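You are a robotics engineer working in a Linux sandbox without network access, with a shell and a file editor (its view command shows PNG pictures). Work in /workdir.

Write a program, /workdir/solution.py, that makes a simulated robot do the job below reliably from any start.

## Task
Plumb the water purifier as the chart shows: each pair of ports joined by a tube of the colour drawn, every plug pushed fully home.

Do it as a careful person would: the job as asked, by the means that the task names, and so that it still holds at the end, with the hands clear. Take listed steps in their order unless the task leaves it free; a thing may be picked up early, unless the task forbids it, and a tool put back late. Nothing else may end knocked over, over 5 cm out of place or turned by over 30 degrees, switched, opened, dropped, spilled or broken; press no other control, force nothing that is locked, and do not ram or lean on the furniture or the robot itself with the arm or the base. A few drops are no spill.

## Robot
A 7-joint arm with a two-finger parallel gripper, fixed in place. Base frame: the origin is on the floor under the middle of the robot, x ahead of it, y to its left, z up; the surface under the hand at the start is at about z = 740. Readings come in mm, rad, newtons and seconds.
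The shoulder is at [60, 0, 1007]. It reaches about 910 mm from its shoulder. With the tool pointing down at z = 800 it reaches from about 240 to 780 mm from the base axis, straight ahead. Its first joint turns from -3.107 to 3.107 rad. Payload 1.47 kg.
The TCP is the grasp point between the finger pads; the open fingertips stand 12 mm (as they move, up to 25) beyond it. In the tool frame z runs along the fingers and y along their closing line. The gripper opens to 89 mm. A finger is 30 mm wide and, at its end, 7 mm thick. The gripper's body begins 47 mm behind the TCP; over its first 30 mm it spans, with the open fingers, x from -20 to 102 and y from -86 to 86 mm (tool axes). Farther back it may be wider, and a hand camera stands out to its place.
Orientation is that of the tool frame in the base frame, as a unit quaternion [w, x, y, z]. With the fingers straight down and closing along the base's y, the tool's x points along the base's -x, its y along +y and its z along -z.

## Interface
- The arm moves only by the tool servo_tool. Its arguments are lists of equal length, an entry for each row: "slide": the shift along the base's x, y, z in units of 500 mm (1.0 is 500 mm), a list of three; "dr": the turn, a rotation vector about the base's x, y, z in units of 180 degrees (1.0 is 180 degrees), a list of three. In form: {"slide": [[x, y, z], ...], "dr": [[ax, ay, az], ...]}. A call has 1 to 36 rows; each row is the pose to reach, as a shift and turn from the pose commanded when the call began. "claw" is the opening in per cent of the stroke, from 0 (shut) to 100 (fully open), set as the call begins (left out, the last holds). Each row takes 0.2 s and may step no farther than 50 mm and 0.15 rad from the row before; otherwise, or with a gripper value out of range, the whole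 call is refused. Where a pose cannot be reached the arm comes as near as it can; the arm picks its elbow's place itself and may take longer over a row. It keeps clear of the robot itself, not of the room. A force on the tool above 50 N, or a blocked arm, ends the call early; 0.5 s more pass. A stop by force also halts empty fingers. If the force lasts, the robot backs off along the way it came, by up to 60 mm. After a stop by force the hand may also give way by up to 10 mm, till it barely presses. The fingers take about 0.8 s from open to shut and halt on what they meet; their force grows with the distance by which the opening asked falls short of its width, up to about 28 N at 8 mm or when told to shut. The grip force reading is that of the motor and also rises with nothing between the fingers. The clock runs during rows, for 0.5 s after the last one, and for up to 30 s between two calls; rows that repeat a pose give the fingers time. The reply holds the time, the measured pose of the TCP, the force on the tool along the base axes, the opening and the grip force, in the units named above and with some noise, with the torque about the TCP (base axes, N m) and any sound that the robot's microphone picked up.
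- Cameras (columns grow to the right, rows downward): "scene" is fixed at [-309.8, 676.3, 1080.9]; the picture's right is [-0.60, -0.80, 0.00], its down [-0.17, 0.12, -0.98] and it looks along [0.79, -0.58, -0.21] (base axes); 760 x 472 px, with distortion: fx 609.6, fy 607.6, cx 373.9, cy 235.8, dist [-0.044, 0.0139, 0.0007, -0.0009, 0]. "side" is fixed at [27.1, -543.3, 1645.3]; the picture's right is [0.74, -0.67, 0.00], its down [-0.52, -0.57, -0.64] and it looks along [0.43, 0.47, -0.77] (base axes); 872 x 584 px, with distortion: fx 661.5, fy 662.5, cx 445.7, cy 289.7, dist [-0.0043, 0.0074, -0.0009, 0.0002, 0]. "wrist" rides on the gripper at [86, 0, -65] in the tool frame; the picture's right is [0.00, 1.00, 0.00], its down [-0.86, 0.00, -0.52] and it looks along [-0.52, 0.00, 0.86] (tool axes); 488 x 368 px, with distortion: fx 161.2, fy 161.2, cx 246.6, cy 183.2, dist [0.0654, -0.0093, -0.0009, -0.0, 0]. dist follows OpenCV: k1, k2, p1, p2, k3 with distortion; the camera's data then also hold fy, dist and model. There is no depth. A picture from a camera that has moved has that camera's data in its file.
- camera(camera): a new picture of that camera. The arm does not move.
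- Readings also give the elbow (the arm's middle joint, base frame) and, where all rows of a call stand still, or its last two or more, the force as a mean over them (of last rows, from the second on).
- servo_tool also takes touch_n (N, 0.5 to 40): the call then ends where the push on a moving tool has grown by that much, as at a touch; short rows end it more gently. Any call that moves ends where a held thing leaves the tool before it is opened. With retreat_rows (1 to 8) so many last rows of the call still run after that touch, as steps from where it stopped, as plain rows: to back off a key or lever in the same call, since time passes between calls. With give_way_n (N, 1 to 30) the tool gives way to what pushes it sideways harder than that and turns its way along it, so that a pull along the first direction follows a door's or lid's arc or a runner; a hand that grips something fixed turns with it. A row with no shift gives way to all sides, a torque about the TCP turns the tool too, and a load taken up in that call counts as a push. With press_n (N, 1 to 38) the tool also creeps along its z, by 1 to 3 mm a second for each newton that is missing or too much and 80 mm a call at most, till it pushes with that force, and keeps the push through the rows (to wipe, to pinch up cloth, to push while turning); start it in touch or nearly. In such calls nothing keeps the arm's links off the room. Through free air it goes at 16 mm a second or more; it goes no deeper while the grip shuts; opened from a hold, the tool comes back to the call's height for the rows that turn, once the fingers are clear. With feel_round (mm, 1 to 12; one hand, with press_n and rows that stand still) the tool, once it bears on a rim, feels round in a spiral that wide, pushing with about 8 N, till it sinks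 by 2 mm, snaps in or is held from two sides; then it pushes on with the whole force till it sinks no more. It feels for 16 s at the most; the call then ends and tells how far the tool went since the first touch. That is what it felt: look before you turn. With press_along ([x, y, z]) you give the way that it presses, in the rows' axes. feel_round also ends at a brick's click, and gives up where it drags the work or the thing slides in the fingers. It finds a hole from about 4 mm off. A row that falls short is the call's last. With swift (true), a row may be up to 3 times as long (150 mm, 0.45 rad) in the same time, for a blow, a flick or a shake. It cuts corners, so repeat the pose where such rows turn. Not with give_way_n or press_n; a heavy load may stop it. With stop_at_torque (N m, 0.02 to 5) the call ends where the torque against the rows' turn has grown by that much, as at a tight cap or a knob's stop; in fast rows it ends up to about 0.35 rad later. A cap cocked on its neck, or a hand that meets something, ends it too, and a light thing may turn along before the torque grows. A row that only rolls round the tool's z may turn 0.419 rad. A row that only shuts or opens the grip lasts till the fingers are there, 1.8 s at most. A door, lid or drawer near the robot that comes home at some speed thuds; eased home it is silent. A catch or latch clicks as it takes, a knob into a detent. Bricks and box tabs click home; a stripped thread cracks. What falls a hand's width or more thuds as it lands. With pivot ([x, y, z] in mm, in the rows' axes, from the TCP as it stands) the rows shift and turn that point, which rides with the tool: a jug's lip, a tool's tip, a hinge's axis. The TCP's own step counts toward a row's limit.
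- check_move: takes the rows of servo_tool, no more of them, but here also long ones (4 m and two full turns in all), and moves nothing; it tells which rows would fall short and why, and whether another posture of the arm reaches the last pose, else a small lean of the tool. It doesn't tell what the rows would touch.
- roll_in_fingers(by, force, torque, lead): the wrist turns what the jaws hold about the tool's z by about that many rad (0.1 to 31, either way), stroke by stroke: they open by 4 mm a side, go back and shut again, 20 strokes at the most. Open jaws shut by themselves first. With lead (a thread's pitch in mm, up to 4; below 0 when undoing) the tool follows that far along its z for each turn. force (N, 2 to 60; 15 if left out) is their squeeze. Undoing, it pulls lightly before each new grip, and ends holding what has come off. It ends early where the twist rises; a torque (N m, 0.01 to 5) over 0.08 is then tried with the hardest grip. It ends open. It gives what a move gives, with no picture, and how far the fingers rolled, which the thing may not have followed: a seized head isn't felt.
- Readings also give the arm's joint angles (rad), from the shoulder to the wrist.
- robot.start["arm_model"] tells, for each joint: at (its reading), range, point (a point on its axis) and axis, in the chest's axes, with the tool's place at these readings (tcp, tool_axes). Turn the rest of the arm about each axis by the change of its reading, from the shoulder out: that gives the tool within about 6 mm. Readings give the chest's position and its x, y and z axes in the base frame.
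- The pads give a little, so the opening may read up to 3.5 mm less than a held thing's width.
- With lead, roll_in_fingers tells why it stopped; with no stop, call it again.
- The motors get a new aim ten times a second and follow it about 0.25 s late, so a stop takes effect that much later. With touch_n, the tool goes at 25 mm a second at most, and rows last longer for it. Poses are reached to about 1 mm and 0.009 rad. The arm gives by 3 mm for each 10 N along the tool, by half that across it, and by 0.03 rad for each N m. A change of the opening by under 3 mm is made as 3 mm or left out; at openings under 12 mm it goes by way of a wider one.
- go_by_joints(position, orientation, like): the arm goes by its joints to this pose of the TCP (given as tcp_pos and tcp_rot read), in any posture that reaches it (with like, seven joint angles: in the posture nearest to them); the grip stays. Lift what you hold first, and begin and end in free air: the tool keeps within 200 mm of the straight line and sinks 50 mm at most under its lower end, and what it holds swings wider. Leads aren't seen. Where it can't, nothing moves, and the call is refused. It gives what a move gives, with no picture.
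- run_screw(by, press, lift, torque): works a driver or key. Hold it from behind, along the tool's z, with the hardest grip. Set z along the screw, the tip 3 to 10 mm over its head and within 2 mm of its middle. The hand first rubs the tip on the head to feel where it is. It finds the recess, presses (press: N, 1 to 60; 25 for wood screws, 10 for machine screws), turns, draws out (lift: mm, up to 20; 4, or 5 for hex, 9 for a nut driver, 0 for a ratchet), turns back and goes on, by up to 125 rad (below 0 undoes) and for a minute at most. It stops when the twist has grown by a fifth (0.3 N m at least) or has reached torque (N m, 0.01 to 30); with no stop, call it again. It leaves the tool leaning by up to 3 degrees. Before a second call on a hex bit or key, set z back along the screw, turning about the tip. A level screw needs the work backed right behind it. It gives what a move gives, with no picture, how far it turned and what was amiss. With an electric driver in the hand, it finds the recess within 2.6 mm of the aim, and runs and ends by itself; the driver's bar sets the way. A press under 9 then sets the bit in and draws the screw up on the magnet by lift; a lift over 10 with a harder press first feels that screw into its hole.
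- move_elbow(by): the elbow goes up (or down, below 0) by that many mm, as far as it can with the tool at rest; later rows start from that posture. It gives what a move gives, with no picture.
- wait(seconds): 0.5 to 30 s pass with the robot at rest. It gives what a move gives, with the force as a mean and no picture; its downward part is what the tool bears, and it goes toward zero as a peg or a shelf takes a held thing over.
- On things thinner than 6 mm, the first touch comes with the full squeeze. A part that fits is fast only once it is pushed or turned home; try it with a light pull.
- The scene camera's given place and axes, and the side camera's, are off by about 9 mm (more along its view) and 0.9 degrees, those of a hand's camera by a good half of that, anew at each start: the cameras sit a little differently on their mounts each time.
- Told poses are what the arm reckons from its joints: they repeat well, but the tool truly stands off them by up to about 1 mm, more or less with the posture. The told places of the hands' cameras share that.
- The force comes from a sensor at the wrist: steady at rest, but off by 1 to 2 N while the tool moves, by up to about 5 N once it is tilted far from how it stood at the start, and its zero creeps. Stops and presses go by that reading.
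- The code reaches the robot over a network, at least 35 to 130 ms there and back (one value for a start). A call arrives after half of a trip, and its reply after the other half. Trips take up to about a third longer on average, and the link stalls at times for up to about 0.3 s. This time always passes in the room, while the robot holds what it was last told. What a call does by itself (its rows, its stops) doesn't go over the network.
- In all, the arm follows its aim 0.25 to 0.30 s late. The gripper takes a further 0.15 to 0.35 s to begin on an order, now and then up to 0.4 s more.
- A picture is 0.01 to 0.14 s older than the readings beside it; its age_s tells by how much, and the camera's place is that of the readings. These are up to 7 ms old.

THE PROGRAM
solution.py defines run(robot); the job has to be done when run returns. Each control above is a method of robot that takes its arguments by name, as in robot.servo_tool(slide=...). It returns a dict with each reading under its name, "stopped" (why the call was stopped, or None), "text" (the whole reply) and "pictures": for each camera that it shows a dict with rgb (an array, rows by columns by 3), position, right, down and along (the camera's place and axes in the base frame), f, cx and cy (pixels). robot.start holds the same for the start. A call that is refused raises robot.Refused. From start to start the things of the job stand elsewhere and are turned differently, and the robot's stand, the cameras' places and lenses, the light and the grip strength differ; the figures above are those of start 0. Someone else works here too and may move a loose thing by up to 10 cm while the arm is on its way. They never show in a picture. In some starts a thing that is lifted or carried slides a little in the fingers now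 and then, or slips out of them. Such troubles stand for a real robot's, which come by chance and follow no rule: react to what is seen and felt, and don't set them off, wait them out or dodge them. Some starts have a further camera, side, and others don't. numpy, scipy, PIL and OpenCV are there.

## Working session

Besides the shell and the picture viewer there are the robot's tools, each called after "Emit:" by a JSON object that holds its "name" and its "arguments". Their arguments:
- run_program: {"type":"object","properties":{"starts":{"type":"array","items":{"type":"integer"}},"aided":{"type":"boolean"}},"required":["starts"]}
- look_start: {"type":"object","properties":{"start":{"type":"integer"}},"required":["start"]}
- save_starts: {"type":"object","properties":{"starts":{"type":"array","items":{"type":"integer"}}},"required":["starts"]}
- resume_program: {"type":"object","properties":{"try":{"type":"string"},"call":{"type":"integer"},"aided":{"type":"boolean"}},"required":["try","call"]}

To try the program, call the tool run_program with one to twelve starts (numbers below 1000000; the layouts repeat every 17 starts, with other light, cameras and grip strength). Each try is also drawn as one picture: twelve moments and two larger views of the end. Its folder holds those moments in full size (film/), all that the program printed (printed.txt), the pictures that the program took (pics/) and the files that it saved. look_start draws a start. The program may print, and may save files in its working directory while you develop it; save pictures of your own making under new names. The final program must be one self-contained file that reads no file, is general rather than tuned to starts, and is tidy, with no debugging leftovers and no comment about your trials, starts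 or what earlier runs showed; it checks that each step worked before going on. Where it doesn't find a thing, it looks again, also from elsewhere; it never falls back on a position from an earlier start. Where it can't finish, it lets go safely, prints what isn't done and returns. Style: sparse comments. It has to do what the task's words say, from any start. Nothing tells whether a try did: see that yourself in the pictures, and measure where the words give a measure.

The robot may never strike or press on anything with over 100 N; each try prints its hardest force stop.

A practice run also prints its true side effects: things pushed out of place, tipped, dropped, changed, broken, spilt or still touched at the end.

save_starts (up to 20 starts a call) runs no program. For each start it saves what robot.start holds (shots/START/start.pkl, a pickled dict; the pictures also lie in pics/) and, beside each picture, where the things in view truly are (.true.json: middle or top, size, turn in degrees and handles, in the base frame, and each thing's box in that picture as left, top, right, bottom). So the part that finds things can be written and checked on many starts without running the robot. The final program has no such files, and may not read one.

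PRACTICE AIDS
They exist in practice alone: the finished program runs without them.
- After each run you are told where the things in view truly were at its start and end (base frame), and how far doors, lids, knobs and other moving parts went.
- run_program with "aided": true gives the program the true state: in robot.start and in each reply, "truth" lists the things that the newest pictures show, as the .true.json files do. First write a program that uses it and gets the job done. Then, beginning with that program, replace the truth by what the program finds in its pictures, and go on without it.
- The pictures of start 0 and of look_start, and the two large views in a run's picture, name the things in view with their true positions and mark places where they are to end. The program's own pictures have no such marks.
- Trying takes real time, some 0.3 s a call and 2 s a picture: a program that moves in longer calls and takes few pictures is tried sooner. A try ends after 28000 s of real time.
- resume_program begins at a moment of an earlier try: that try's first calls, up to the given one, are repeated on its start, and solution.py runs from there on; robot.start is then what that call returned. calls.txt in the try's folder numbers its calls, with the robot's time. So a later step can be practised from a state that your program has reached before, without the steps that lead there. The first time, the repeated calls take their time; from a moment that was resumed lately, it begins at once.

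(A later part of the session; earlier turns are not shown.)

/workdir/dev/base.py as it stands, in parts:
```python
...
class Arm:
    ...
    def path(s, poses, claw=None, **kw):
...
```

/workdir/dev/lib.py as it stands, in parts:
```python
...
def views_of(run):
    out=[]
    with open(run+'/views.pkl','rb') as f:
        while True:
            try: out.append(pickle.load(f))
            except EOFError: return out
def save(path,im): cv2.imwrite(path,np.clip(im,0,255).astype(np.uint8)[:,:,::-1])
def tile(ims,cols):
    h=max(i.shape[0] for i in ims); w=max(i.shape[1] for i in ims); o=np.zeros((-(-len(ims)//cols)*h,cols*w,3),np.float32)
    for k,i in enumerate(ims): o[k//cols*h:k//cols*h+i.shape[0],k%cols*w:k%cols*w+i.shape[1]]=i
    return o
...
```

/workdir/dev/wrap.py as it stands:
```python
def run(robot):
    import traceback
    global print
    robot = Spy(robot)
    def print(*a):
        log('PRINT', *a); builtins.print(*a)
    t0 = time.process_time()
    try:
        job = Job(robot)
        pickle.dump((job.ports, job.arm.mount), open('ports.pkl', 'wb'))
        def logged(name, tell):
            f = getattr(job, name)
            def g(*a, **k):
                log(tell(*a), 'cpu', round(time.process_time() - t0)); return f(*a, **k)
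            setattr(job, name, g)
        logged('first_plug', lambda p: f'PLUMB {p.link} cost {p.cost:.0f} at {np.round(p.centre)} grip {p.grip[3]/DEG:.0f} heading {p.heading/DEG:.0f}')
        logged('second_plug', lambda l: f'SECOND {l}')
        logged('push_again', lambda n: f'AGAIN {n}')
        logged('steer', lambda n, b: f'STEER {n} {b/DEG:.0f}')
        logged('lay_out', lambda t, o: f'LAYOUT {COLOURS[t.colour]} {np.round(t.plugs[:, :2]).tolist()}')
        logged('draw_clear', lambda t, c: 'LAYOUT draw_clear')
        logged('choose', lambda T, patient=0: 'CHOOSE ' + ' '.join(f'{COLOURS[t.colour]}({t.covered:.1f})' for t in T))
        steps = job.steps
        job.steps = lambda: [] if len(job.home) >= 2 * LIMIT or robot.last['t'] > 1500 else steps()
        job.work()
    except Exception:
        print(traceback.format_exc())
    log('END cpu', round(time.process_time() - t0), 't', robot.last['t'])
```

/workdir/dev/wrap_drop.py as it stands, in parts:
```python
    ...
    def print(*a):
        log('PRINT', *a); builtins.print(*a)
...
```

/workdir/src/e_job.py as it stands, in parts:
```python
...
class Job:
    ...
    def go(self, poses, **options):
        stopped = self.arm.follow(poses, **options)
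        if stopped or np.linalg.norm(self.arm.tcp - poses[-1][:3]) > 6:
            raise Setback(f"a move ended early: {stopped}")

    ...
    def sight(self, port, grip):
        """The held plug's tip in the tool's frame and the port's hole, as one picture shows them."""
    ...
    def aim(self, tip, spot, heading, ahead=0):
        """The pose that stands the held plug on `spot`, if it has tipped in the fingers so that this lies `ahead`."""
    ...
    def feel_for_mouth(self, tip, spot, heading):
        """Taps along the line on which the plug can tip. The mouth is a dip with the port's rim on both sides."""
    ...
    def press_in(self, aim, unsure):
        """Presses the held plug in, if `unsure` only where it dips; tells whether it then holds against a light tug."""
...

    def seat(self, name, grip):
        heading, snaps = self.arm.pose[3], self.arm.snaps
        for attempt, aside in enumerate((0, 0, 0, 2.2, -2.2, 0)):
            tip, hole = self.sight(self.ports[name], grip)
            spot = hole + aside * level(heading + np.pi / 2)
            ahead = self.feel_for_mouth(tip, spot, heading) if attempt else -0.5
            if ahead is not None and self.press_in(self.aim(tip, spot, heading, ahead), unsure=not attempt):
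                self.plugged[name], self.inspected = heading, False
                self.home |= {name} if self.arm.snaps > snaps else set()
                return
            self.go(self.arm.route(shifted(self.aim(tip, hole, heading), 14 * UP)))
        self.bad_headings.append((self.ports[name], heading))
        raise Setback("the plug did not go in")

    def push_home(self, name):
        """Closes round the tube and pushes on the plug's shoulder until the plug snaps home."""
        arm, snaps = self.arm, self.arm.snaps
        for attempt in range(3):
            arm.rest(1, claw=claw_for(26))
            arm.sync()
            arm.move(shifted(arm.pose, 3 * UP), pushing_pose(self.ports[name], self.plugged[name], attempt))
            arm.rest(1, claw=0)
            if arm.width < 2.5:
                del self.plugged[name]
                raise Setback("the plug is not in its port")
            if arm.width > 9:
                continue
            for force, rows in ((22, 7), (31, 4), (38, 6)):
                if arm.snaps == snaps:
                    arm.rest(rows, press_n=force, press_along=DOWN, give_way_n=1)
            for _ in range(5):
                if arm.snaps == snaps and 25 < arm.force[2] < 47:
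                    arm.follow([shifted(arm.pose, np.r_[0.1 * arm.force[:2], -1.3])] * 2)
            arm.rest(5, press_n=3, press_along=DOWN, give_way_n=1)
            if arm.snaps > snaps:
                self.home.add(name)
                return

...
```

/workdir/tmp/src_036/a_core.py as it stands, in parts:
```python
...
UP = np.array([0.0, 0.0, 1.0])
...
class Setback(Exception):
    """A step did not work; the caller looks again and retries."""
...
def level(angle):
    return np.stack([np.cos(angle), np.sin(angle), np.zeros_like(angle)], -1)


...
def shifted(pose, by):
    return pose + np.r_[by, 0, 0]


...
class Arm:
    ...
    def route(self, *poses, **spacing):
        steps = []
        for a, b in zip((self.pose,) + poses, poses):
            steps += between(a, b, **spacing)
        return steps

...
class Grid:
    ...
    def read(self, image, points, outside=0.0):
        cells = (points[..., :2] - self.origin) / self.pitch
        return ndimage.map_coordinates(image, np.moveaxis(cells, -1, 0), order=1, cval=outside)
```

```bash
cd /workdir && cat dev/lib.py | head -50; grep -n "tap \|feel_for\|PRINT\|held_plug\|hole_beside" runs/037_start0/log.txt | sed -n 1,400p | grep -v "touch_n" | awk -F: '$1>200' | cut -d: -f2- | tr '\n' ';' | cut -c1-3000
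```

```text
import glob,pickle,os,sys
for f in sorted(glob.glob('/workdir/src/*.py')): exec(compile(open(f).read(),f,'exec'))
def views_of(run):
    out=[]
    with open(run+'/views.pkl','rb') as f:
        while True:
            try: out.append(pickle.load(f))
            except EOFError: return out
def save(path,im): cv2.imwrite(path,np.clip(im,0,255).astype(np.uint8)[:,:,::-1])
def tile(ims,cols):
    h=max(i.shape[0] for i in ims); w=max(i.shape[1] for i in ims); o=np.zeros((-(-len(ims)//cols)*h,cols*w,3),np.float32)
    for k,i in enumerate(ims): o[k//cols*h:k//cols*h+i.shape[0],k%cols*w:k%cols*w+i.shape[1]]=i
    return o
np.set_printoptions(suppress=True,precision=2,linewidth=200)
def view_of(r,mount=np.zeros(6)): return View(r['pic'],mount,np.array(r['tcp']),Rotation.from_quat(np.roll(r['rot'],-1)).as_matrix(),r['w'])
def draw(v,tubes,k=1.6,rows=250):
    im=cv2.resize(v.rgb[:rows],None,fx=k,fy=k,interpolation=cv2.INTER_CUBIC); P=lambda p:((v.project(p)+.5)*k*8-4).astype(np.int32)
    for t in tubes:
        cv2.polylines(im,[P(t.curve)],False,(0,255,0),1,cv2.LINE_8,3)
        for c,s in zip(t.plugs,t.stems): cv2.polylines(im,[P(np.array([c-13*s,c+28*s]))],False,(255,0,255),1,cv2.LINE_8,3)
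        cv2.putText(im,'%s %.1f'%(COLOURS[t.colour][:3],t.score),tuple(P(t.curve[7])//8),0,.45,(0,0,0))
    return im
    hole_beside [547.46, 134.23, 806.44] 0.5099999904632568;    held_plug [-9.44, 0.8, 22.29];    tap 4.5;    hole_beside [547.64, 134.27, 806.58] 0.5099999904632568;    held_plug [-8.8, 0.4, 23.06];    tap 12.1;    tap 12.1;    tap 11.5;    tap 9.7;    tap 10.0;    tap 9.9;    tap 9.7;    tap 9.7;    tap 10.4;    tap 9.8;    tap 10.3;    tap 9.9;    tap 9.7;    tap 9.3;    tap 9.9;    tap 8.7;    tap 7.7;    tap 6.9;    feel_for_mouth None;    hole_beside [547.58, 134.26, 806.44] 0.550000011920929;    held_plug [-12.33, 1.0, 18.85];    tap 9.1;    tap 6.6;    tap 10.1;    tap 5.7;    tap 10.4;    tap 5.9;    tap 5.5;    tap 4.9;    tap 4.4;    tap 3.7;    tap 2.9;    tap 2.2;    tap 1.7;    feel_for_mouth None;    hole_beside [547.46, 134.23, 806.82] 0.5;    held_plug [-8.8, 0.8, 23.06];    tap 10.5;    tap 10.6;    tap 9.8;    tap 10.1;    tap 10.1;    tap 10.4;    tap 10.8;    tap 10.0;    tap 10.1;    tap 10.4;    tap 10.0;    tap 10.2;    tap 10.7;    tap 9.7;    tap 10.1;    tap 9.0;    tap 9.9;    tap 8.0;    tap 7.4;    feel_for_mouth None;    hole_beside [547.7, 134.29, 806.59] 0.5400000214576721;    held_plug [-12.33, 0.6, 18.85];    tap 9.5;    tap 8.2;    tap 10.0;    tap 6.1;    tap 10.9;    tap 7.1;    tap 5.5;    tap 4.8;    tap 4.6;    tap 3.8;    tap 3.1;    tap 2.2;    tap 1.8;    feel_for_mouth -6.9;    tap 6.9;    hole_beside [547.48, 134.23, 806.67] 0.5;    held_plug [3.09, 0.8, 37.23];    tap 9.9;    tap 9.9;    tap 10.5;    tap 10.3;    tap 10.9;    tap 11.1;    tap 10.4;    tap 10.0;    tap 10.9;    tap 9.7;    tap 10.3;    tap 10.3;    tap 10.7;    tap 10.5;    tap 10.2;    tap 10.5;    tap 10.4;    tap 10.4;    tap 11.3;    tap 10.3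;    tap 10.2;    feel_for_mouth None;PRINT retrying: the plug did not go in;PRINT not done: the blue tube from TASTE OUT to FAUCET;
```

```bash
cd /workdir && cat > tmp/v1.py <<'E'
import sys; sys.path.insert(0,'dev')
from lib import *
V=views_of('runs/037_start0')
ims=[]
for r in V:
    if r['n'] in (170,177,187) or (r['tag']=='sight' and r['n']>187):
        im=r['pic']['rgb']
        print(r['n'],r['tag'])
        ims.append(cv2.resize(im[130:330,146:346],None,fx=2.5,fy=2.5,interpolation=cv2.INTER_CUBIC))
save('tmp/o.png',tile(ims[:6],3))
E
python tmp/v1.py; ls runs/037_start0
```

```text
170 find_again
177 sight
187 sight
243 sight
284 sight
343 sight
389 sight
calls.txt
film
film.png
log.txt
pics
ports.pkl
printed.txt
solution.py
views.pkl
```

View /workdir/tmp/o.png

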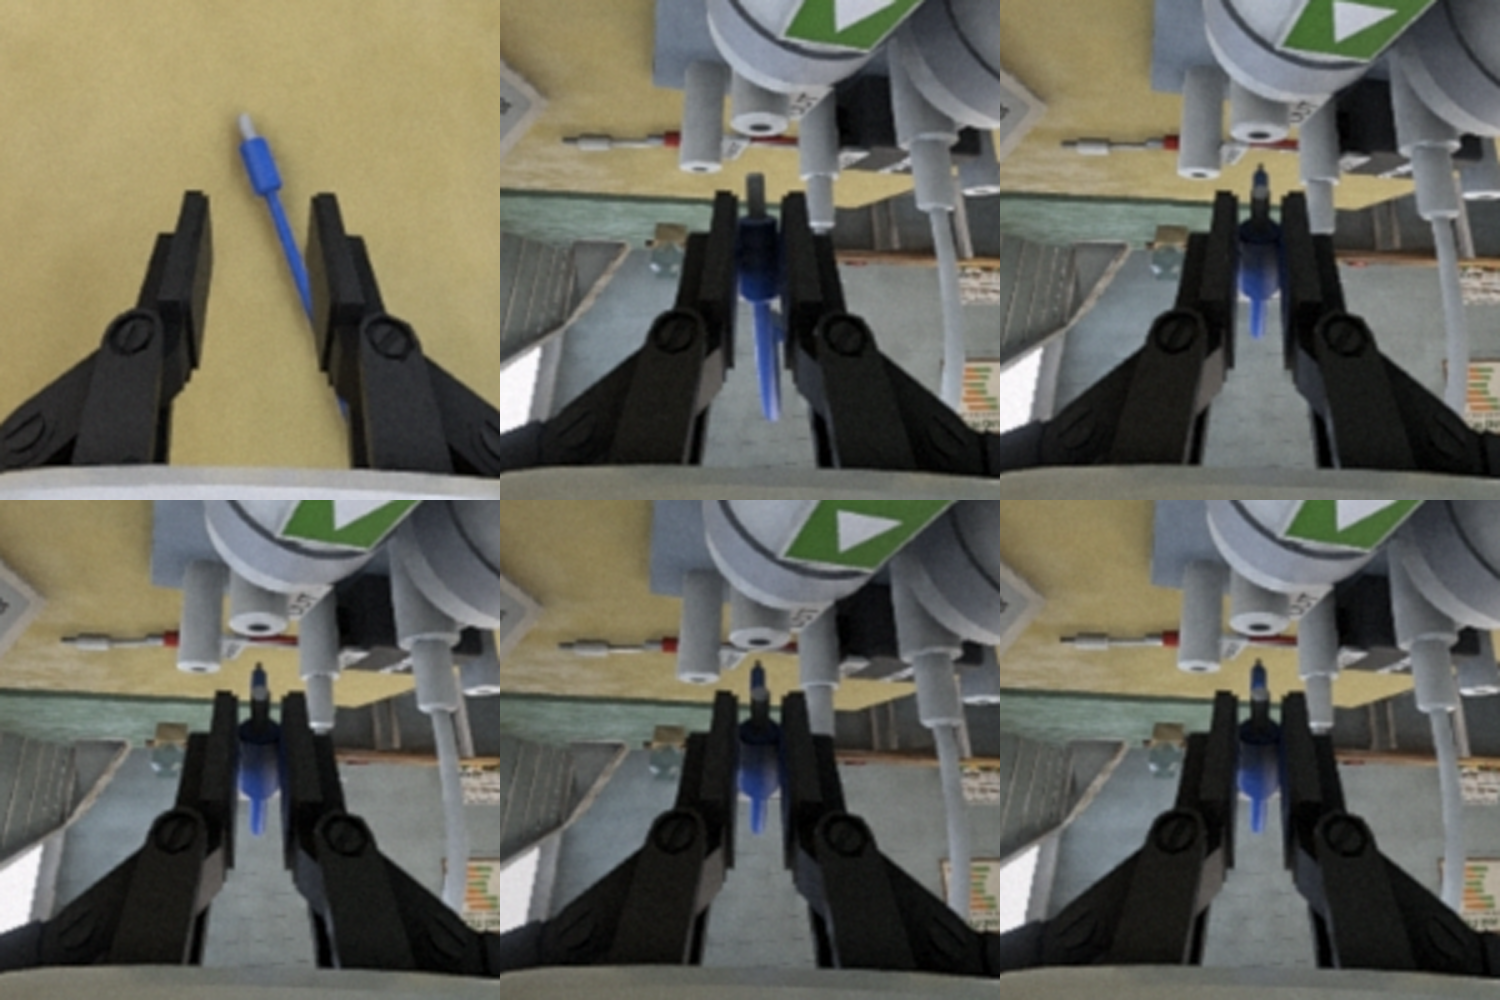

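```bash
cd /workdir && python - <<'E'
p='src/e_job.py'; s=open(p).read()
old=s[s.index("    def seat(self, name, grip):"):s.index("    def push_home(self, name):")]
new='''    def seat(self, name, grip):
        heading, snaps, blind = self.arm.pose[3], self.arm.snaps, 0
        for attempt in range(5):
            tip, hole = self.sight(self.ports[name], grip)
            spot = hole + (0, 2.2, -2.2)[blind] * level(heading + np.pi / 2)
            ahead = self.feel_for_mouth(tip, spot, heading) if attempt else -0.5
            if ahead is not None and self.press_in(self.aim(tip, spot, heading, ahead), unsure=not attempt):
                self.plugged[name], self.inspected = heading, False
                self.home |= {name} if self.arm.snaps > snaps else set()
                return
            self.go(self.arm.route(shifted(self.aim(tip, hole, heading), 14 * UP)))
            blind += ahead is None or attempt > 1
            if blind > 2:
                break
        self.bad_headings.append((self.ports[name], heading))
        raise Setback("the plug did not go in")

'''
print(old)
E
grep -n "unsure" src/e_job.py
```

```text
    def seat(self, name, grip):
        heading, snaps = self.arm.pose[3], self.arm.snaps
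        for attempt, aside in enumerate((0, 0, 0, 2.2, -2.2, 0)):
            tip, hole = self.sight(self.ports[name], grip)
            spot = hole + aside * level(heading + np.pi / 2)
            ahead = self.feel_for_mouth(tip, spot, heading) if attempt else -0.5
            if ahead is not None and self.press_in(self.aim(tip, spot, heading, ahead), unsure=not attempt):
                self.plugged[name], self.inspected = heading, False
                self.home |= {name} if self.arm.snaps > snaps else set()
                return
            self.go(self.arm.route(shifted(self.aim(tip, hole, heading), 14 * UP)))
        self.bad_headings.append((self.ports[name], heading))
        raise Setback("the plug did not go in")


457:    def press_in(self, aim, unsure):
458:        """Presses the held plug in, if `unsure` only where it dips; tells whether it then holds against a light tug."""
461:        if not unsure or 3 < depth < NO_TOUCH:
479:            if ahead is not None and self.press_in(self.aim(tip, spot, heading, ahead), unsure=not attempt):
```

```bash
cd /workdir && sed -i 's/enumerate((0, 0, 0, 2.2, -2.2, 0))/enumerate((0, 0, 0, 2.2, -2.2))/' src/e_job.py && sed -i "s/robot.last\['t'\] > 1500/robot.last['t'] > 2200/" dev/wrap.py && dev/build.sh 8 && rm -rf tmp/src_038 && cp -r src tmp/src_038 && cat dev/ev.sh
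```

```text
built
#!/bin/bash
awk '{if ($1+0>0) n=$1+0} /^(PLUMB|SECOND|AGAIN|STEER|LAYOUT|PRINT|FAULT )/{print n, $0}' /workdir/runs/$1/log.txt | sed -e "s/'//g; s/ cpu [0-9]*//; s/PRINT retrying:/!/; s/, /,/g; s/stopped in row//" | cut -c1-${W:-100}
```

Emit:
{"name": "run_program", "arguments": {"starts": [132,133,134,136,137,138,139,140,141,142,145,147], "aided": true}}

```text
start 132: the program ran to its end; ended at 1005 s after 669 calls; force stops 2, the hardest at 50 N; side effects: none; picture: runs/038_start132/film.png
truly, at the start (base frame, mm): red tube middle [459.0, 279.0, 745.0]; red tube plug middle [334.0, 281.0, 747.0], turned -91.0 degrees; red tube plug middle [583.0, 277.0, 747.0], turned -91.0 degrees; white tube middle [437.0, -279.0, 745.0]; white tube plug middle [313.0, -287.0, 747.0], turned -87.0 degrees; white tube plug middle [561.0, -272.0, 747.0], turned -87.0 degrees; white tube middle [351.0, 301.0, 745.0]; white tube plug middle [231.0, 271.0, 747.0], turned -76.0 degrees; white tube plug middle [472.0, 332.0, 747.0], turned -76.0 degrees; white tube middle [475.0, 389.0, 745.0]; white tube plug middle [351.0, 390.0, 747.0], turned -91.0 degrees; white tube plug middle [600.0, 393.0, 747.0], turned -87.0 degrees; blue tube middle [480.0, -335.0, 745.0]; blue tube plug middle [356.0, -350.0, 747.0], turned -81.0 degrees; blue tube plug middle [604.0, -330.0, 747.0], turned -90.0 degrees; blue tube middle [508.0, 422.0, 745.0]
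truly, at the end (base frame, mm): red tube middle [252.0, 141.0, 879.0]; red tube plug middle [245.0, 175.0, 812.0], turned -177.0 degrees; red tube plug middle [261.0, 107.0, 812.0], turned -158.0 degrees; white tube middle [307.0, -145.0, 877.0]; white tube plug middle [343.0, -133.0, 812.0], turned -166.0 degrees; white tube plug middle [273.0, -137.0, 812.0], turned -27.0 degrees; white tube middle [320.0, 144.0, 879.0]; white tube plug middle [311.0, 178.0, 812.0], turned -178.0 degrees; white tube plug middle [331.0, 110.0, 812.0], turned -172.0 degrees; white tube middle [406.0, 149.0, 879.0]; white tube plug middle [415.0, 183.0, 812.0], turned 133.0 degrees; white tube plug middle [401.0, 113.0, 812.0], turned -149.0 degrees; blue tube middle [447.0, -137.0, 878.0]; blue tube plug middle [483.0, -127.0, 812.0], turned 179.0 degrees; blue tube plug middle [412.0, -130.0, 812.0], turned 3.0 degrees; blue tube middle [474.0, 151.0, 879.0]

start 133: the program ran to its end; ended at 907 s after 643 calls; force stops 4, the hardest at 50 N; side effects: none; picture: runs/038_start133/film.png
truly, at the start (base frame, mm): red tube middle [649.0, 310.0, 745.0]; red tube plug middle [525.0, 304.0, 747.0], turned -85.0 degrees; red tube plug middle [774.0, 307.0, 747.0], turned -94.0 degrees; white tube middle [504.0, -234.0, 745.0]; white tube plug middle [379.0, -234.0, 747.0], turned -90.0 degrees; white tube plug middle [628.0, -234.0, 747.0], turned -90.0 degrees; white tube middle [544.0, 337.0, 745.0]; white tube plug middle [420.0, 328.0, 747.0], turned -84.0 degrees; white tube plug middle [669.0, 338.0, 747.0], turned -91.0 degrees; white tube middle [653.0, 407.0, 747.0]; white tube plug middle [529.0, 398.0, 747.0], turned -85.0 degrees; white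 tube plug middle [777.0, 416.0, 747.0], turned -86.0 degrees; blue tube middle [609.0, -261.0, 745.0]; blue tube plug middle [486.0, -280.0, 747.0], turned -81.0 degrees; blue tube plug middle [732.0, -241.0, 747.0], turned -81.0 degrees; blue tube middle [580.0, 405.0, 745.0]
truly, at the end (base frame, mm): red tube middle [397.0, 200.0, 879.0]; red tube plug middle [388.0, 233.0, 812.0], turned -147.0 degrees; red tube plug middle [405.0, 165.0, 812.0], turned -178.0 degrees; white tube middle [455.0, -84.0, 878.0]; white tube plug middle [490.0, -74.0, 812.0], turned -178.0 degrees; white tube plug middle [420.0, -78.0, 812.0], turned 4.0 degrees; white tube middle [463.0, 204.0, 879.0]; white tube plug middle [453.0, 237.0, 812.0], turned -179.0 degrees; white tube plug middle [475.0, 169.0, 812.0], turned -171.0 degrees; white tube middle [551.0, 209.0, 879.0]; white tube plug middle [557.0, 243.0, 812.0], turned 173.0 degrees; white tube plug middle [545.0, 174.0, 812.0], turned -175.0 degrees; blue tube middle [595.0, -76.0, 877.0]; blue tube plug middle [630.0, -65.0, 812.0], turned -175.0 degrees; blue tube plug middle [559.0, -70.0, 812.0], turned 6.0 degrees; blue tube middle [619.0, 214.0, 879.0]

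start 134: the program ran to its end; ended at 879 s after 588 calls; force stops 1, the hardest at 50 N; side effects: none; picture: runs/038_start134/film.png
truly, at the start (base frame, mm): red tube middle [525.0, 320.0, 745.0]; red tube plug middle [401.0, 330.0, 747.0], turned -95.0 degrees; red tube plug middle [649.0, 309.0, 747.0], turned -95.0 degrees; white tube middle [469.0, -226.0, 745.0]; white tube plug middle [345.0, -222.0, 747.0], turned -92.0 degrees; white tube plug middle [594.0, -230.0, 747.0], turned -92.0 degrees; white tube middle [455.0, 347.0, 745.0]; white tube plug middle [331.0, 353.0, 747.0], turned -93.0 degrees; white tube plug middle [580.0, 341.0, 747.0], turned -93.0 degrees; white tube middle [598.0, 371.0, 745.0]; white tube plug middle [475.0, 386.0, 747.0], turned -97.0 degrees; white tube plug middle [722.0, 356.0, 747.0], turned -97.0 degrees; blue tube middle [641.0, -287.0, 745.0]; blue tube plug middle [518.0, -265.0, 747.0], turned -100.0 degrees; blue tube plug middle [763.0, -308.0, 747.0], turned -100.0 degrees; blue tube middle [529.0, 472.0, 745.0]
truly, at the end (base frame, mm): red tube middle [367.0, 194.0, 879.0]; red tube plug middle [361.0, 228.0, 812.0], turned -161.0 degrees; red tube plug middle [372.0, 159.0, 812.0], turned -179.0 degrees; white tube middle [395.0, -95.0, 877.0]; white tube plug middle [432.0, -88.0, 812.0], turned -177.0 degrees; white tube plug middle [361.0, -85.0, 812.0], turned -5.0 degrees; white tube middle [522.0, 187.0, 879.0]; white tube plug middle [531.0, 221.0, 812.0], turned -177.0 degrees; white tube plug middle [512.0, 153.0, 812.0], turned 178.0 degrees; white tube middle [435.0, 191.0, 879.0]; white tube plug middle [427.0, 225.0, 812.0], turned -157.0 degrees; white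 tube plug middle [442.0, 156.0, 812.0], turned 178.0 degrees; blue tube middle [535.0, -100.0, 878.0]; blue tube plug middle [572.0, -93.0, 812.0], turned 169.0 degrees; blue tube plug middle [501.0, -91.0, 812.0], turned -2.0 degrees; blue tube middle [589.0, 185.0, 879.0]
retrying: a move ended early: stopped in row 6: the held thing left the tool; the commanded pose is now the measured one
retrying: a move ended early: stopped in row 4: the held thing left the tool; the commanded pose is now the measured one

start 136: the program ran to its end; ended at 815 s after 549 calls; force stops 1, the hardest at 50 N; side effects: none; picture: runs/038_start136/film.png
truly, at the start (base frame, mm): red tube middle [455.0, 270.0, 745.0]; red tube plug middle [331.0, 270.0, 747.0], turned -90.0 degrees; red tube plug middle [579.0, 270.0, 747.0], turned -90.0 degrees; white tube middle [443.0, -273.0, 749.0]; white tube plug middle [320.0, -291.0, 747.0], turned 99.0 degrees; white tube plug middle [564.0, -245.0, 747.0], turned 85.0 degrees; white tube middle [524.0, 342.0, 745.0]; white tube plug middle [401.0, 321.0, 747.0], turned -81.0 degrees; white tube plug middle [647.0, 364.0, 747.0], turned -80.0 degrees; white tube middle [409.0, 348.0, 747.0]; white tube plug middle [288.0, 317.0, 747.0], turned -76.0 degrees; white tube plug middle [529.0, 381.0, 747.0], turned -74.0 degrees; blue tube middle [449.0, -329.0, 745.0]; blue tube plug middle [324.0, -334.0, 747.0], turned -88.0 degrees; blue tube plug middle [573.0, -325.0, 747.0], turned -88.0 degrees; blue tube middle [478.0, 371.0, 746.0]
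truly, at the end (base frame, mm): red tube middle [333.0, 171.0, 879.0]; red tube plug middle [327.0, 205.0, 812.0], turned -174.0 degrees; red tube plug middle [339.0, 136.0, 812.0], turned -167.0 degrees; white tube middle [369.0, -113.0, 879.0]; white tube plug middle [405.0, -109.0, 812.0], turned 68.0 degrees; white tube plug middle [334.0, -108.0, 812.0], turned 96.0 degrees; white tube middle [487.0, 168.0, 879.0]; white tube plug middle [496.0, 202.0, 812.0], turned -179.0 degrees; white tube plug middle [479.0, 134.0, 812.0], turned -179.0 degrees; white tube middle [400.0, 170.0, 879.0]; white tube plug middle [393.0, 204.0, 812.0], turned 170.0 degrees; white tube plug middle [409.0, 135.0, 812.0], turned -170.0 degrees; blue tube middle [508.0, -119.0, 877.0]; blue tube plug middle [545.0, -111.0, 812.0], turned -162.0 degrees; blue tube plug middle [474.0, -110.0, 812.0], turned -16.0 degrees; blue tube middle [555.0, 168.0, 879.0]

start 137: the program ran to its end; ended at 854 s after 545 calls; force stops 2, the hardest at 50 N; side effects: none; picture: runs/038_start137/film.png
truly, at the start (base frame, mm): red tube middle [472.0, 391.0, 748.0]; red tube plug middle [358.0, 342.0, 752.0], turned -65.0 degrees; red tube plug middle [579.0, 454.0, 747.0], turned -58.0 degrees; white tube middle [415.0, -153.0, 745.0]; white tube plug middle [290.0, -151.0, 747.0], turned -91.0 degrees; white tube plug middle [539.0, -155.0, 747.0], turned -91.0 degrees; white tube middle [413.0, 379.0, 745.0]; white tube plug middle [290.0, 394.0, 747.0], turned -95.0 degrees; white tube plug middle [535.0, 355.0, 747.0], turned -103.0 degrees; white tube middle [375.0, 477.0, 745.0]; white tube plug middle [251.0, 479.0, 747.0], turned -91.0 degrees;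 white tube plug middle [500.0, 475.0, 747.0], turned -91.0 degrees; blue tube middle [539.0, -270.0, 752.0]; blue tube plug middle [429.0, -327.0, 747.0], turned 177.0 degrees; blue tube plug middle [647.0, -208.0, 747.0], turned 49.0 degrees; blue tube middle [497.0, 537.0, 745.0]
truly, at the end (base frame, mm): red tube middle [275.0, 273.0, 879.0]; red tube plug middle [273.0, 308.0, 812.0], turned 124.0 degrees; red tube plug middle [280.0, 239.0, 812.0], turned -114.0 degrees; white tube middle [295.0, -16.0, 877.0]; white tube plug middle [332.0, -10.0, 812.0], turned 180.0 degrees; white tube plug middle [261.0, -4.0, 812.0], turned -6.0 degrees; white tube middle [431.0, 261.0, 879.0]; white tube plug middle [442.0, 295.0, 812.0], turned 159.0 degrees; white tube plug middle [420.0, 228.0, 812.0], turned -153.0 degrees; white tube middle [367.0, 277.0, 859.0]; white tube plug middle [338.0, 303.0, 812.0], turned -149.0 degrees; white tube plug middle [350.0, 233.0, 812.0], turned 175.0 degrees; blue tube middle [434.0, -25.0, 878.0]; blue tube plug middle [401.0, -15.0, 812.0], turned 128.0 degrees; blue tube plug middle [471.0, -20.0, 812.0], turned 43.0 degrees; blue tube middle [498.0, 257.0, 879.0]
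retrying: a move ended early: stopped in row 9: the held thing left the tool; the commanded pose is now the measured one

start 138: the program ran to its end; ended at 836 s after 557 calls; force stops 3, the hardest at 50 N; side effects: none; picture: runs/038_start138/film.png
truly, at the start (base frame, mm): red tube middle [404.0, 420.0, 745.0]; red tube plug middle [280.0, 416.0, 747.0], turned -89.0 degrees; red tube plug middle [529.0, 423.0, 747.0], turned -89.0 degrees; white tube middle [411.0, -129.0, 745.0]; white tube plug middle [287.0, -123.0, 747.0], turned -93.0 degrees; white tube plug middle [536.0, -136.0, 747.0], turned -93.0 degrees; white tube middle [415.0, 472.0, 745.0]; white tube plug middle [291.0, 466.0, 747.0], turned -87.0 degrees; white tube plug middle [540.0, 477.0, 747.0], turned -87.0 degrees; white tube middle [483.0, 564.0, 748.0]; white tube plug middle [370.0, 616.0, 747.0], turned -117.0 degrees; white tube plug middle [598.0, 515.0, 747.0], turned -112.0 degrees; blue tube middle [444.0, -168.0, 745.0]; blue tube plug middle [319.0, -165.0, 747.0], turned -91.0 degrees; blue tube plug middle [568.0, -172.0, 747.0], turned -92.0 degrees; blue tube middle [430.0, 568.0, 745.0]
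truly, at the end (base frame, mm): red tube middle [253.0, 283.0, 879.0]; red tube plug middle [243.0, 316.0, 812.0], turned -151.0 degrees; red tube plug middle [262.0, 249.0, 812.0], turned -179.0 degrees; white tube middle [316.0, 1.0, 878.0]; white tube plug middle [351.0, 12.0, 812.0], turned -176.0 degrees; white tube plug middle [281.0, 6.0, 812.0], turned 4.0 degrees; white tube middle [321.0, 289.0, 879.0]; white tube plug middle [309.0, 322.0, 812.0], turned -148.0 degrees; white tube plug middle [332.0, 255.0, 812.0], turned -171.0 degrees; white tube middle [405.0, 296.0, 879.0]; white tube plug middle [413.0, 330.0, 812.0], turned 131.0 degrees; white tube plug middle [401.0, 260.0, 812.0], turned -150.0 degrees; blue tube middle [455.0, 12.0, 878.0]; blue tube plug middle [491.0, 23.0, 812.0], turned -180.0 degrees; blue tube plug middle [420.0, 17.0, 812.0], turned 5.0 degrees; blue tube middle [473.0, 301.0, 879.0]
retrying: a move ended early: stopped in row 4: the held thing left the tool; the commanded pose is now the measured one

start 139: the program ran to its end; ended at 891 s after 587 calls; force stops 5, the hardest at 50 N; side effects: none; picture: runs/038_start139/film.png
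truly, at the start (base frame, mm): red tube middle [481.0, 220.0, 745.0]; red tube plug middle [357.0, 228.0, 747.0], turned -94.0 degrees; red tube plug middle [605.0, 211.0, 747.0], turned -94.0 degrees; white tube middle [544.0, -325.0, 745.0]; white tube plug middle [420.0, -336.0, 747.0], turned -85.0 degrees; white tube plug middle [668.0, -314.0, 747.0], turned -85.0 degrees; white tube middle [562.0, 229.0, 745.0]; white tube plug middle [438.0, 242.0, 747.0], turned -96.0 degrees; white tube plug middle [686.0, 216.0, 747.0], turned -96.0 degrees; white tube middle [485.0, 365.0, 747.0]; white tube plug middle [370.0, 319.0, 747.0], turned -68.0 degrees; white tube plug middle [598.0, 419.0, 747.0], turned -58.0 degrees; blue tube middle [618.0, -358.0, 745.0]; blue tube plug middle [494.0, -358.0, 747.0], turned -90.0 degrees; blue tube plug middle [743.0, -358.0, 747.0], turned -90.0 degrees; blue tube middle [592.0, 397.0, 745.0]
truly, at the end (base frame, mm): red tube middle [411.0, 107.0, 879.0]; red tube plug middle [419.0, 72.0, 812.0], turned 5.0 degrees; red tube plug middle [404.0, 140.0, 812.0], turned 19.0 degrees; white tube middle [462.0, -179.0, 877.0]; white tube plug middle [498.0, -169.0, 812.0], turned -180.0 degrees; white tube plug middle [427.0, -171.0, 812.0], turned 7.0 degrees; white tube middle [480.0, 109.0, 879.0]; white tube plug middle [469.0, 143.0, 812.0], turned -148.0 degrees; white tube plug middle [489.0, 75.0, 812.0], turned -174.0 degrees; white tube middle [568.0, 112.0, 879.0]; white tube plug middle [559.0, 77.0, 812.0], turned -58.0 degrees; white tube plug middle [574.0, 146.0, 812.0], turned 36.0 degrees; blue tube middle [602.0, -173.0, 878.0]; blue tube plug middle [638.0, -164.0, 812.0], turned 177.0 degrees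; blue tube plug middle [567.0, -166.0, 812.0], turned 4.0 degrees; blue tube middle [634.0, 114.0, 879.0]

start 140: the program ran to its end; ended at 829 s after 504 calls; force stops 3, the hardest at 50 N; side effects: none; picture: runs/038_start140/film.png
truly, at the start (base frame, mm): red tube middle [533.0, 273.0, 745.0]; red tube plug middle [409.0, 280.0, 747.0], turned -93.0 degrees; red tube plug middle [657.0, 267.0, 747.0], turned -93.0 degrees; white tube middle [501.0, -278.0, 745.0]; white tube plug middle [376.0, -282.0, 747.0], turned -88.0 degrees; white tube plug middle [625.0, -275.0, 747.0], turned -88.0 degrees; white tube middle [465.0, 297.0, 745.0]; white tube plug middle [341.0, 301.0, 747.0], turned -92.0 degrees; white tube plug middle [590.0, 294.0, 747.0], turned -92.0 degrees; white tube middle [584.0, 331.0, 745.0]; white tube plug middle [459.0, 332.0, 747.0], turned -91.0 degrees; white tube plug middle [708.0, 329.0, 747.0], turned -91.0 degrees; blue tube middle [585.0, -369.0, 745.0]; blue tube plug middle [472.0, -421.0, 747.0], turned -65.0 degrees; blue tube plug middle [700.0, -321.0, 747.0], turned -68.0 degrees; blue tube middle [616.0, 414.0, 745.0]
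truly, at the end (base frame, mm): red tube middle [420.0, 176.0, 879.0]; red tube plug middle [415.0, 209.0, 812.0], turned -162.0 degrees; red tube plug middle [424.0, 140.0, 812.0], turned 179.0 degrees; white tube middle [440.0, -113.0, 878.0]; white tube plug middle [476.0, -108.0, 812.0], turned 167.0 degrees; white tube plug middle [406.0, -103.0, 812.0], turned -2.0 degrees; white tube middle [575.0, 163.0, 879.0]; white tube plug middle [585.0, 197.0, 812.0], turned 178.0 degrees; white tube plug middle [563.0, 130.0, 812.0], turned 178.0 degrees; white tube middle [488.0, 171.0, 879.0]; white tube plug middle [481.0, 205.0, 812.0], turned -157.0 degrees; white tube plug middle [493.0, 135.0, 812.0], turned 177.0 degrees; blue tube middle [579.0, -123.0, 878.0]; blue tube plug middle [616.0, -118.0, 812.0], turned -175.0 degrees; blue tube plug middle [546.0, -113.0, 812.0], turned -24.0 degrees; blue tube middle [642.0, 159.0, 879.0]
retrying: a move ended early: stopped in row 19: the held thing left the tool; the commanded pose is now the measured one

start 141: the program ran to its end; ended at 910 s after 617 calls; force stops 3, the hardest at 50 N; side effects: none; picture: runs/038_start141/film.png
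truly, at the start (base frame, mm): red tube middle [512.0, 369.0, 745.0]; red tube plug middle [388.0, 378.0, 747.0], turned -94.0 degrees; red tube plug middle [636.0, 360.0, 747.0], turned -94.0 degrees; white tube middle [586.0, -170.0, 745.0]; white tube plug middle [462.0, -177.0, 747.0], turned -87.0 degrees; white tube plug middle [711.0, -163.0, 747.0], turned -87.0 degrees; white tube middle [517.0, 414.0, 745.0]; white tube plug middle [392.0, 410.0, 747.0], turned -88.0 degrees; white tube plug middle [641.0, 417.0, 747.0], turned -88.0 degrees; white tube middle [569.0, 461.0, 745.0]; white tube plug middle [444.0, 457.0, 747.0], turned -89.0 degrees; white tube plug middle [693.0, 463.0, 747.0], turned -89.0 degrees; blue tube middle [526.0, -209.0, 745.0]; blue tube plug middle [402.0, -216.0, 747.0], turned -87.0 degrees; blue tube plug middle [650.0, -201.0, 747.0], turned -87.0 degrees; blue tube middle [585.0, 509.0, 745.0]
truly, at the end (base frame, mm): red tube middle [371.0, 245.0, 879.0]; red tube plug middle [365.0, 279.0, 812.0], turned -166.0 degrees; red tube plug middle [377.0, 210.0, 812.0], turned -176.0 degrees; white tube middle [406.0, -42.0, 878.0]; white tube plug middle [443.0, -35.0, 812.0], turned 179.0 degrees; white tube plug middle [372.0, -34.0, 812.0], turned -6.0 degrees; white tube middle [438.0, 243.0, 879.0]; white tube plug middle [431.0, 277.0, 812.0], turned 172.0 degrees; white tube plug middle [447.0, 208.0, 812.0], turned -178.0 degrees; white tube middle [526.0, 242.0, 879.0]; white tube plug middle [535.0, 275.0, 812.0], turned 173.0 degrees; white tube plug middle [517.0, 207.0, 812.0], turned 178.0 degrees; blue tube middle [546.0, -45.0, 878.0]; blue tube plug middle [583.0, -38.0, 812.0], turned 178.0 degrees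; blue tube plug middle [512.0, -37.0, 812.0], turned -4.0 degrees; blue tube middle [595.0, 240.0, 879.0]

start 142: the program ran to its end; ended at 945 s after 628 calls; force stops 5, the hardest at 50 N; side effects: none; picture: runs/038_start142/film.png
truly, at the start (base frame, mm): red tube middle [442.0, 421.0, 745.0]; red tube plug middle [317.0, 429.0, 747.0], turned -94.0 degrees; red tube plug middle [566.0, 412.0, 747.0], turned -94.0 degrees; white tube middle [534.0, -117.0, 745.0]; white tube plug middle [413.0, -145.0, 747.0], turned -77.0 degrees; white tube plug middle [655.0, -87.0, 747.0], turned -76.0 degrees; white tube middle [435.0, 463.0, 745.0]; white tube plug middle [310.0, 467.0, 747.0], turned -92.0 degrees; white tube plug middle [559.0, 458.0, 747.0], turned -92.0 degrees; white tube middle [481.0, 517.0, 745.0]; white tube plug middle [357.0, 506.0, 747.0], turned -85.0 degrees; white tube plug middle [605.0, 528.0, 747.0], turned -85.0 degrees; blue tube middle [469.0, -91.0, 745.0]; blue tube plug middle [344.0, -91.0, 747.0], turned -90.0 degrees; blue tube plug middle [593.0, -90.0, 747.0], turned -89.0 degrees; blue tube middle [412.0, 607.0, 745.0]
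truly, at the end (base frame, mm): red tube middle [342.0, 321.0, 879.0]; red tube plug middle [347.0, 286.0, 812.0], turned 15.0 degrees; red tube plug middle [336.0, 355.0, 812.0], turned 64.0 degrees; white tube middle [373.0, 34.0, 878.0]; white tube plug middle [410.0, 40.0, 812.0], turned 173.0 degrees; white tube plug middle [339.0, 43.0, 812.0], turned -3.0 degrees; white tube middle [497.0, 317.0, 879.0]; white tube plug middle [506.0, 350.0, 812.0], turned 177.0 degrees; white tube plug middle [487.0, 282.0, 812.0], turned -180.0 degrees; white tube middle [410.0, 319.0, 879.0]; white tube plug middle [402.0, 353.0, 812.0], turned -154.0 degrees; white tube plug middle [417.0, 284.0, 812.0], turned -179.0 degrees; blue tube middle [513.0, 28.0, 877.0]; blue tube plug middle [550.0, 36.0, 812.0], turned -178.0 degrees; blue tube plug middle [479.0, 38.0, 812.0], turned -5.0 degrees; blue tube middle [566.0, 314.0, 879.0]

start 145: the program ran to its end; ended at 871 s after 549 calls; force stops 1, the hardest at 50 N; side effects: none; picture: runs/038_start145/film.png
truly, at the start (base frame, mm): red tube middle [653.0, 230.0, 745.0]; red tube plug middle [536.0, 190.0, 747.0], turned -72.0 degrees; red tube plug middle [768.0, 278.0, 747.0], turned -67.0 degrees; white tube middle [585.0, -316.0, 745.0]; white tube plug middle [460.0, -316.0, 747.0], turned -90.0 degrees; white tube plug middle [709.0, -317.0, 747.0], turned -90.0 degrees; white tube middle [604.0, 295.0, 749.0]; white tube plug middle [482.0, 271.0, 747.0], turned 101.0 degrees; white tube plug middle [725.0, 326.0, 747.0], turned 102.0 degrees; white tube middle [658.0, 253.0, 748.0]; white tube plug middle [595.0, 361.0, 747.0], turned -153.0 degrees; white tube plug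 middle [717.0, 143.0, 749.0], turned -156.0 degrees; blue tube middle [613.0, -371.0, 745.0]; blue tube plug middle [488.0, -376.0, 747.0], turned -87.0 degrees; blue tube plug middle [737.0, -365.0, 747.0], turned -87.0 degrees; blue tube middle [600.0, 377.0, 745.0]
truly, at the end (base frame, mm): red tube middle [436.0, 112.0, 879.0]; red tube plug middle [430.0, 146.0, 812.0], turned 157.0 degrees; red tube plug middle [446.0, 78.0, 812.0], turned -127.0 degrees; white tube middle [490.0, -172.0, 878.0]; white tube plug middle [526.0, -163.0, 812.0], turned 171.0 degrees; white tube plug middle [456.0, -165.0, 812.0], turned 5.0 degrees; white tube middle [530.0, 119.0, 866.0]; white tube plug middle [496.0, 149.0, 812.0], turned 91.0 degrees; white tube plug middle [516.0, 81.0, 812.0], turned -64.0 degrees; white tube middle [593.0, 119.0, 879.0]; white tube plug middle [586.0, 84.0, 812.0], turned 24.0 degrees; white tube plug middle [600.0, 153.0, 812.0], turned -11.0 degrees; blue tube middle [630.0, -166.0, 877.0]; blue tube plug middle [666.0, -157.0, 812.0], turned 177.0 degrees; blue tube plug middle [596.0, -160.0, 812.0], turned 3.0 degrees; blue tube middle [662.0, 122.0, 879.0]

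start 147: the program ran to its end; ended at 826 s after 573 calls; force stops 3, the hardest at 50 N; side effects: none; picture: runs/038_start147/film.png
truly, at the start (base frame, mm): red tube middle [502.0, 358.0, 745.0]; red tube plug middle [377.0, 352.0, 747.0], turned -87.0 degrees; red tube plug middle [626.0, 364.0, 747.0], turned -87.0 degrees; white tube middle [517.0, -191.0, 745.0]; white tube plug middle [394.0, -173.0, 747.0], turned -98.0 degrees; white tube plug middle [640.0, -210.0, 747.0], turned -99.0 degrees; white tube middle [553.0, 417.0, 745.0]; white tube plug middle [431.0, 392.0, 747.0], turned -78.0 degrees; white tube plug middle [675.0, 443.0, 747.0], turned -78.0 degrees; white tube middle [525.0, 474.0, 745.0]; white tube plug middle [401.0, 471.0, 747.0], turned -89.0 degrees; white tube plug middle [650.0, 476.0, 747.0], turned -89.0 degrees; blue tube middle [444.0, -201.0, 745.0]; blue tube plug middle [322.0, -175.0, 747.0], turned -102.0 degrees; blue tube plug middle [566.0, -228.0, 747.0], turned -102.0 degrees; blue tube middle [440.0, 525.0, 745.0]
truly, at the end (base frame, mm): red tube middle [350.0, 238.0, 879.0]; red tube plug middle [343.0, 272.0, 812.0], turned -160.0 degrees; red tube plug middle [355.0, 203.0, 812.0], turned -176.0 degrees; white tube middle [384.0, -49.0, 878.0]; white tube plug middle [421.0, -42.0, 812.0], turned 172.0 degrees; white tube plug middle [350.0, -40.0, 812.0], turned -1.0 degrees; white tube middle [504.0, 236.0, 879.0]; white tube plug middle [513.0, 269.0, 812.0], turned 164.0 degrees; white tube plug middle [495.0, 201.0, 812.0], turned -178.0 degrees; white tube middle [416.0, 237.0, 879.0]; white tube plug middle [409.0, 271.0, 812.0], turned -175.0 degrees; white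 tube plug middle [425.0, 202.0, 812.0], turned -179.0 degrees; blue tube middle [524.0, -51.0, 878.0]; blue tube plug middle [561.0, -44.0, 812.0], turned 173.0 degrees; blue tube plug middle [490.0, -43.0, 812.0], turned 2.0 degrees; blue tube middle [572.0, 234.0, 879.0]
```

```bash
cd /workdir; ls runs/038_start137/film | tail -5; for s in 132 133 134 136 137 138 139 140 141 142 145 147; do echo == $s; dev/ev.sh 038_start$s | grep -v "^[0-9]* PLUMB\|SECOND"; done
```

```text
07_371s.png
08_463s.png
09_636s.png
10_751s.png
11_854s.png
== 132
== 133
== 134
97 ! a move ended early:  6: the held thing left the tool; the commanded pose is now the measured on
307 ! a move ended early:  4: the held thing left the tool; the commanded pose is now the measured o
== 136
== 137
25 LAYOUT blue [[438.0,-325.0],[642.0,-212.0]]
43 ! a move ended early:  9: the held thing left the tool; the commanded pose is now the measured on
241 LAYOUT white [[300.0,-151.0],[534.0,-154.0]]
== 138
414 ! a move ended early:  4: the held thing left the tool; the commanded pose is now the measured o
== 139
348 LAYOUT red [[366.0,228.0],[600.0,211.0]]
== 140
152 ! a move ended early:  19: the held thing left the tool; the commanded pose is now the measured 
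== 141
== 142
235 LAYOUT blue [[585.0,-92.0],[351.0,-93.0]]
235 LAYOUT draw_clear
525 LAYOUT red [[558.0,411.0],[325.0,427.0]]
== 145
421 LAYOUT white [[603.0,356.0],[718.0,152.0]]
== 147
```

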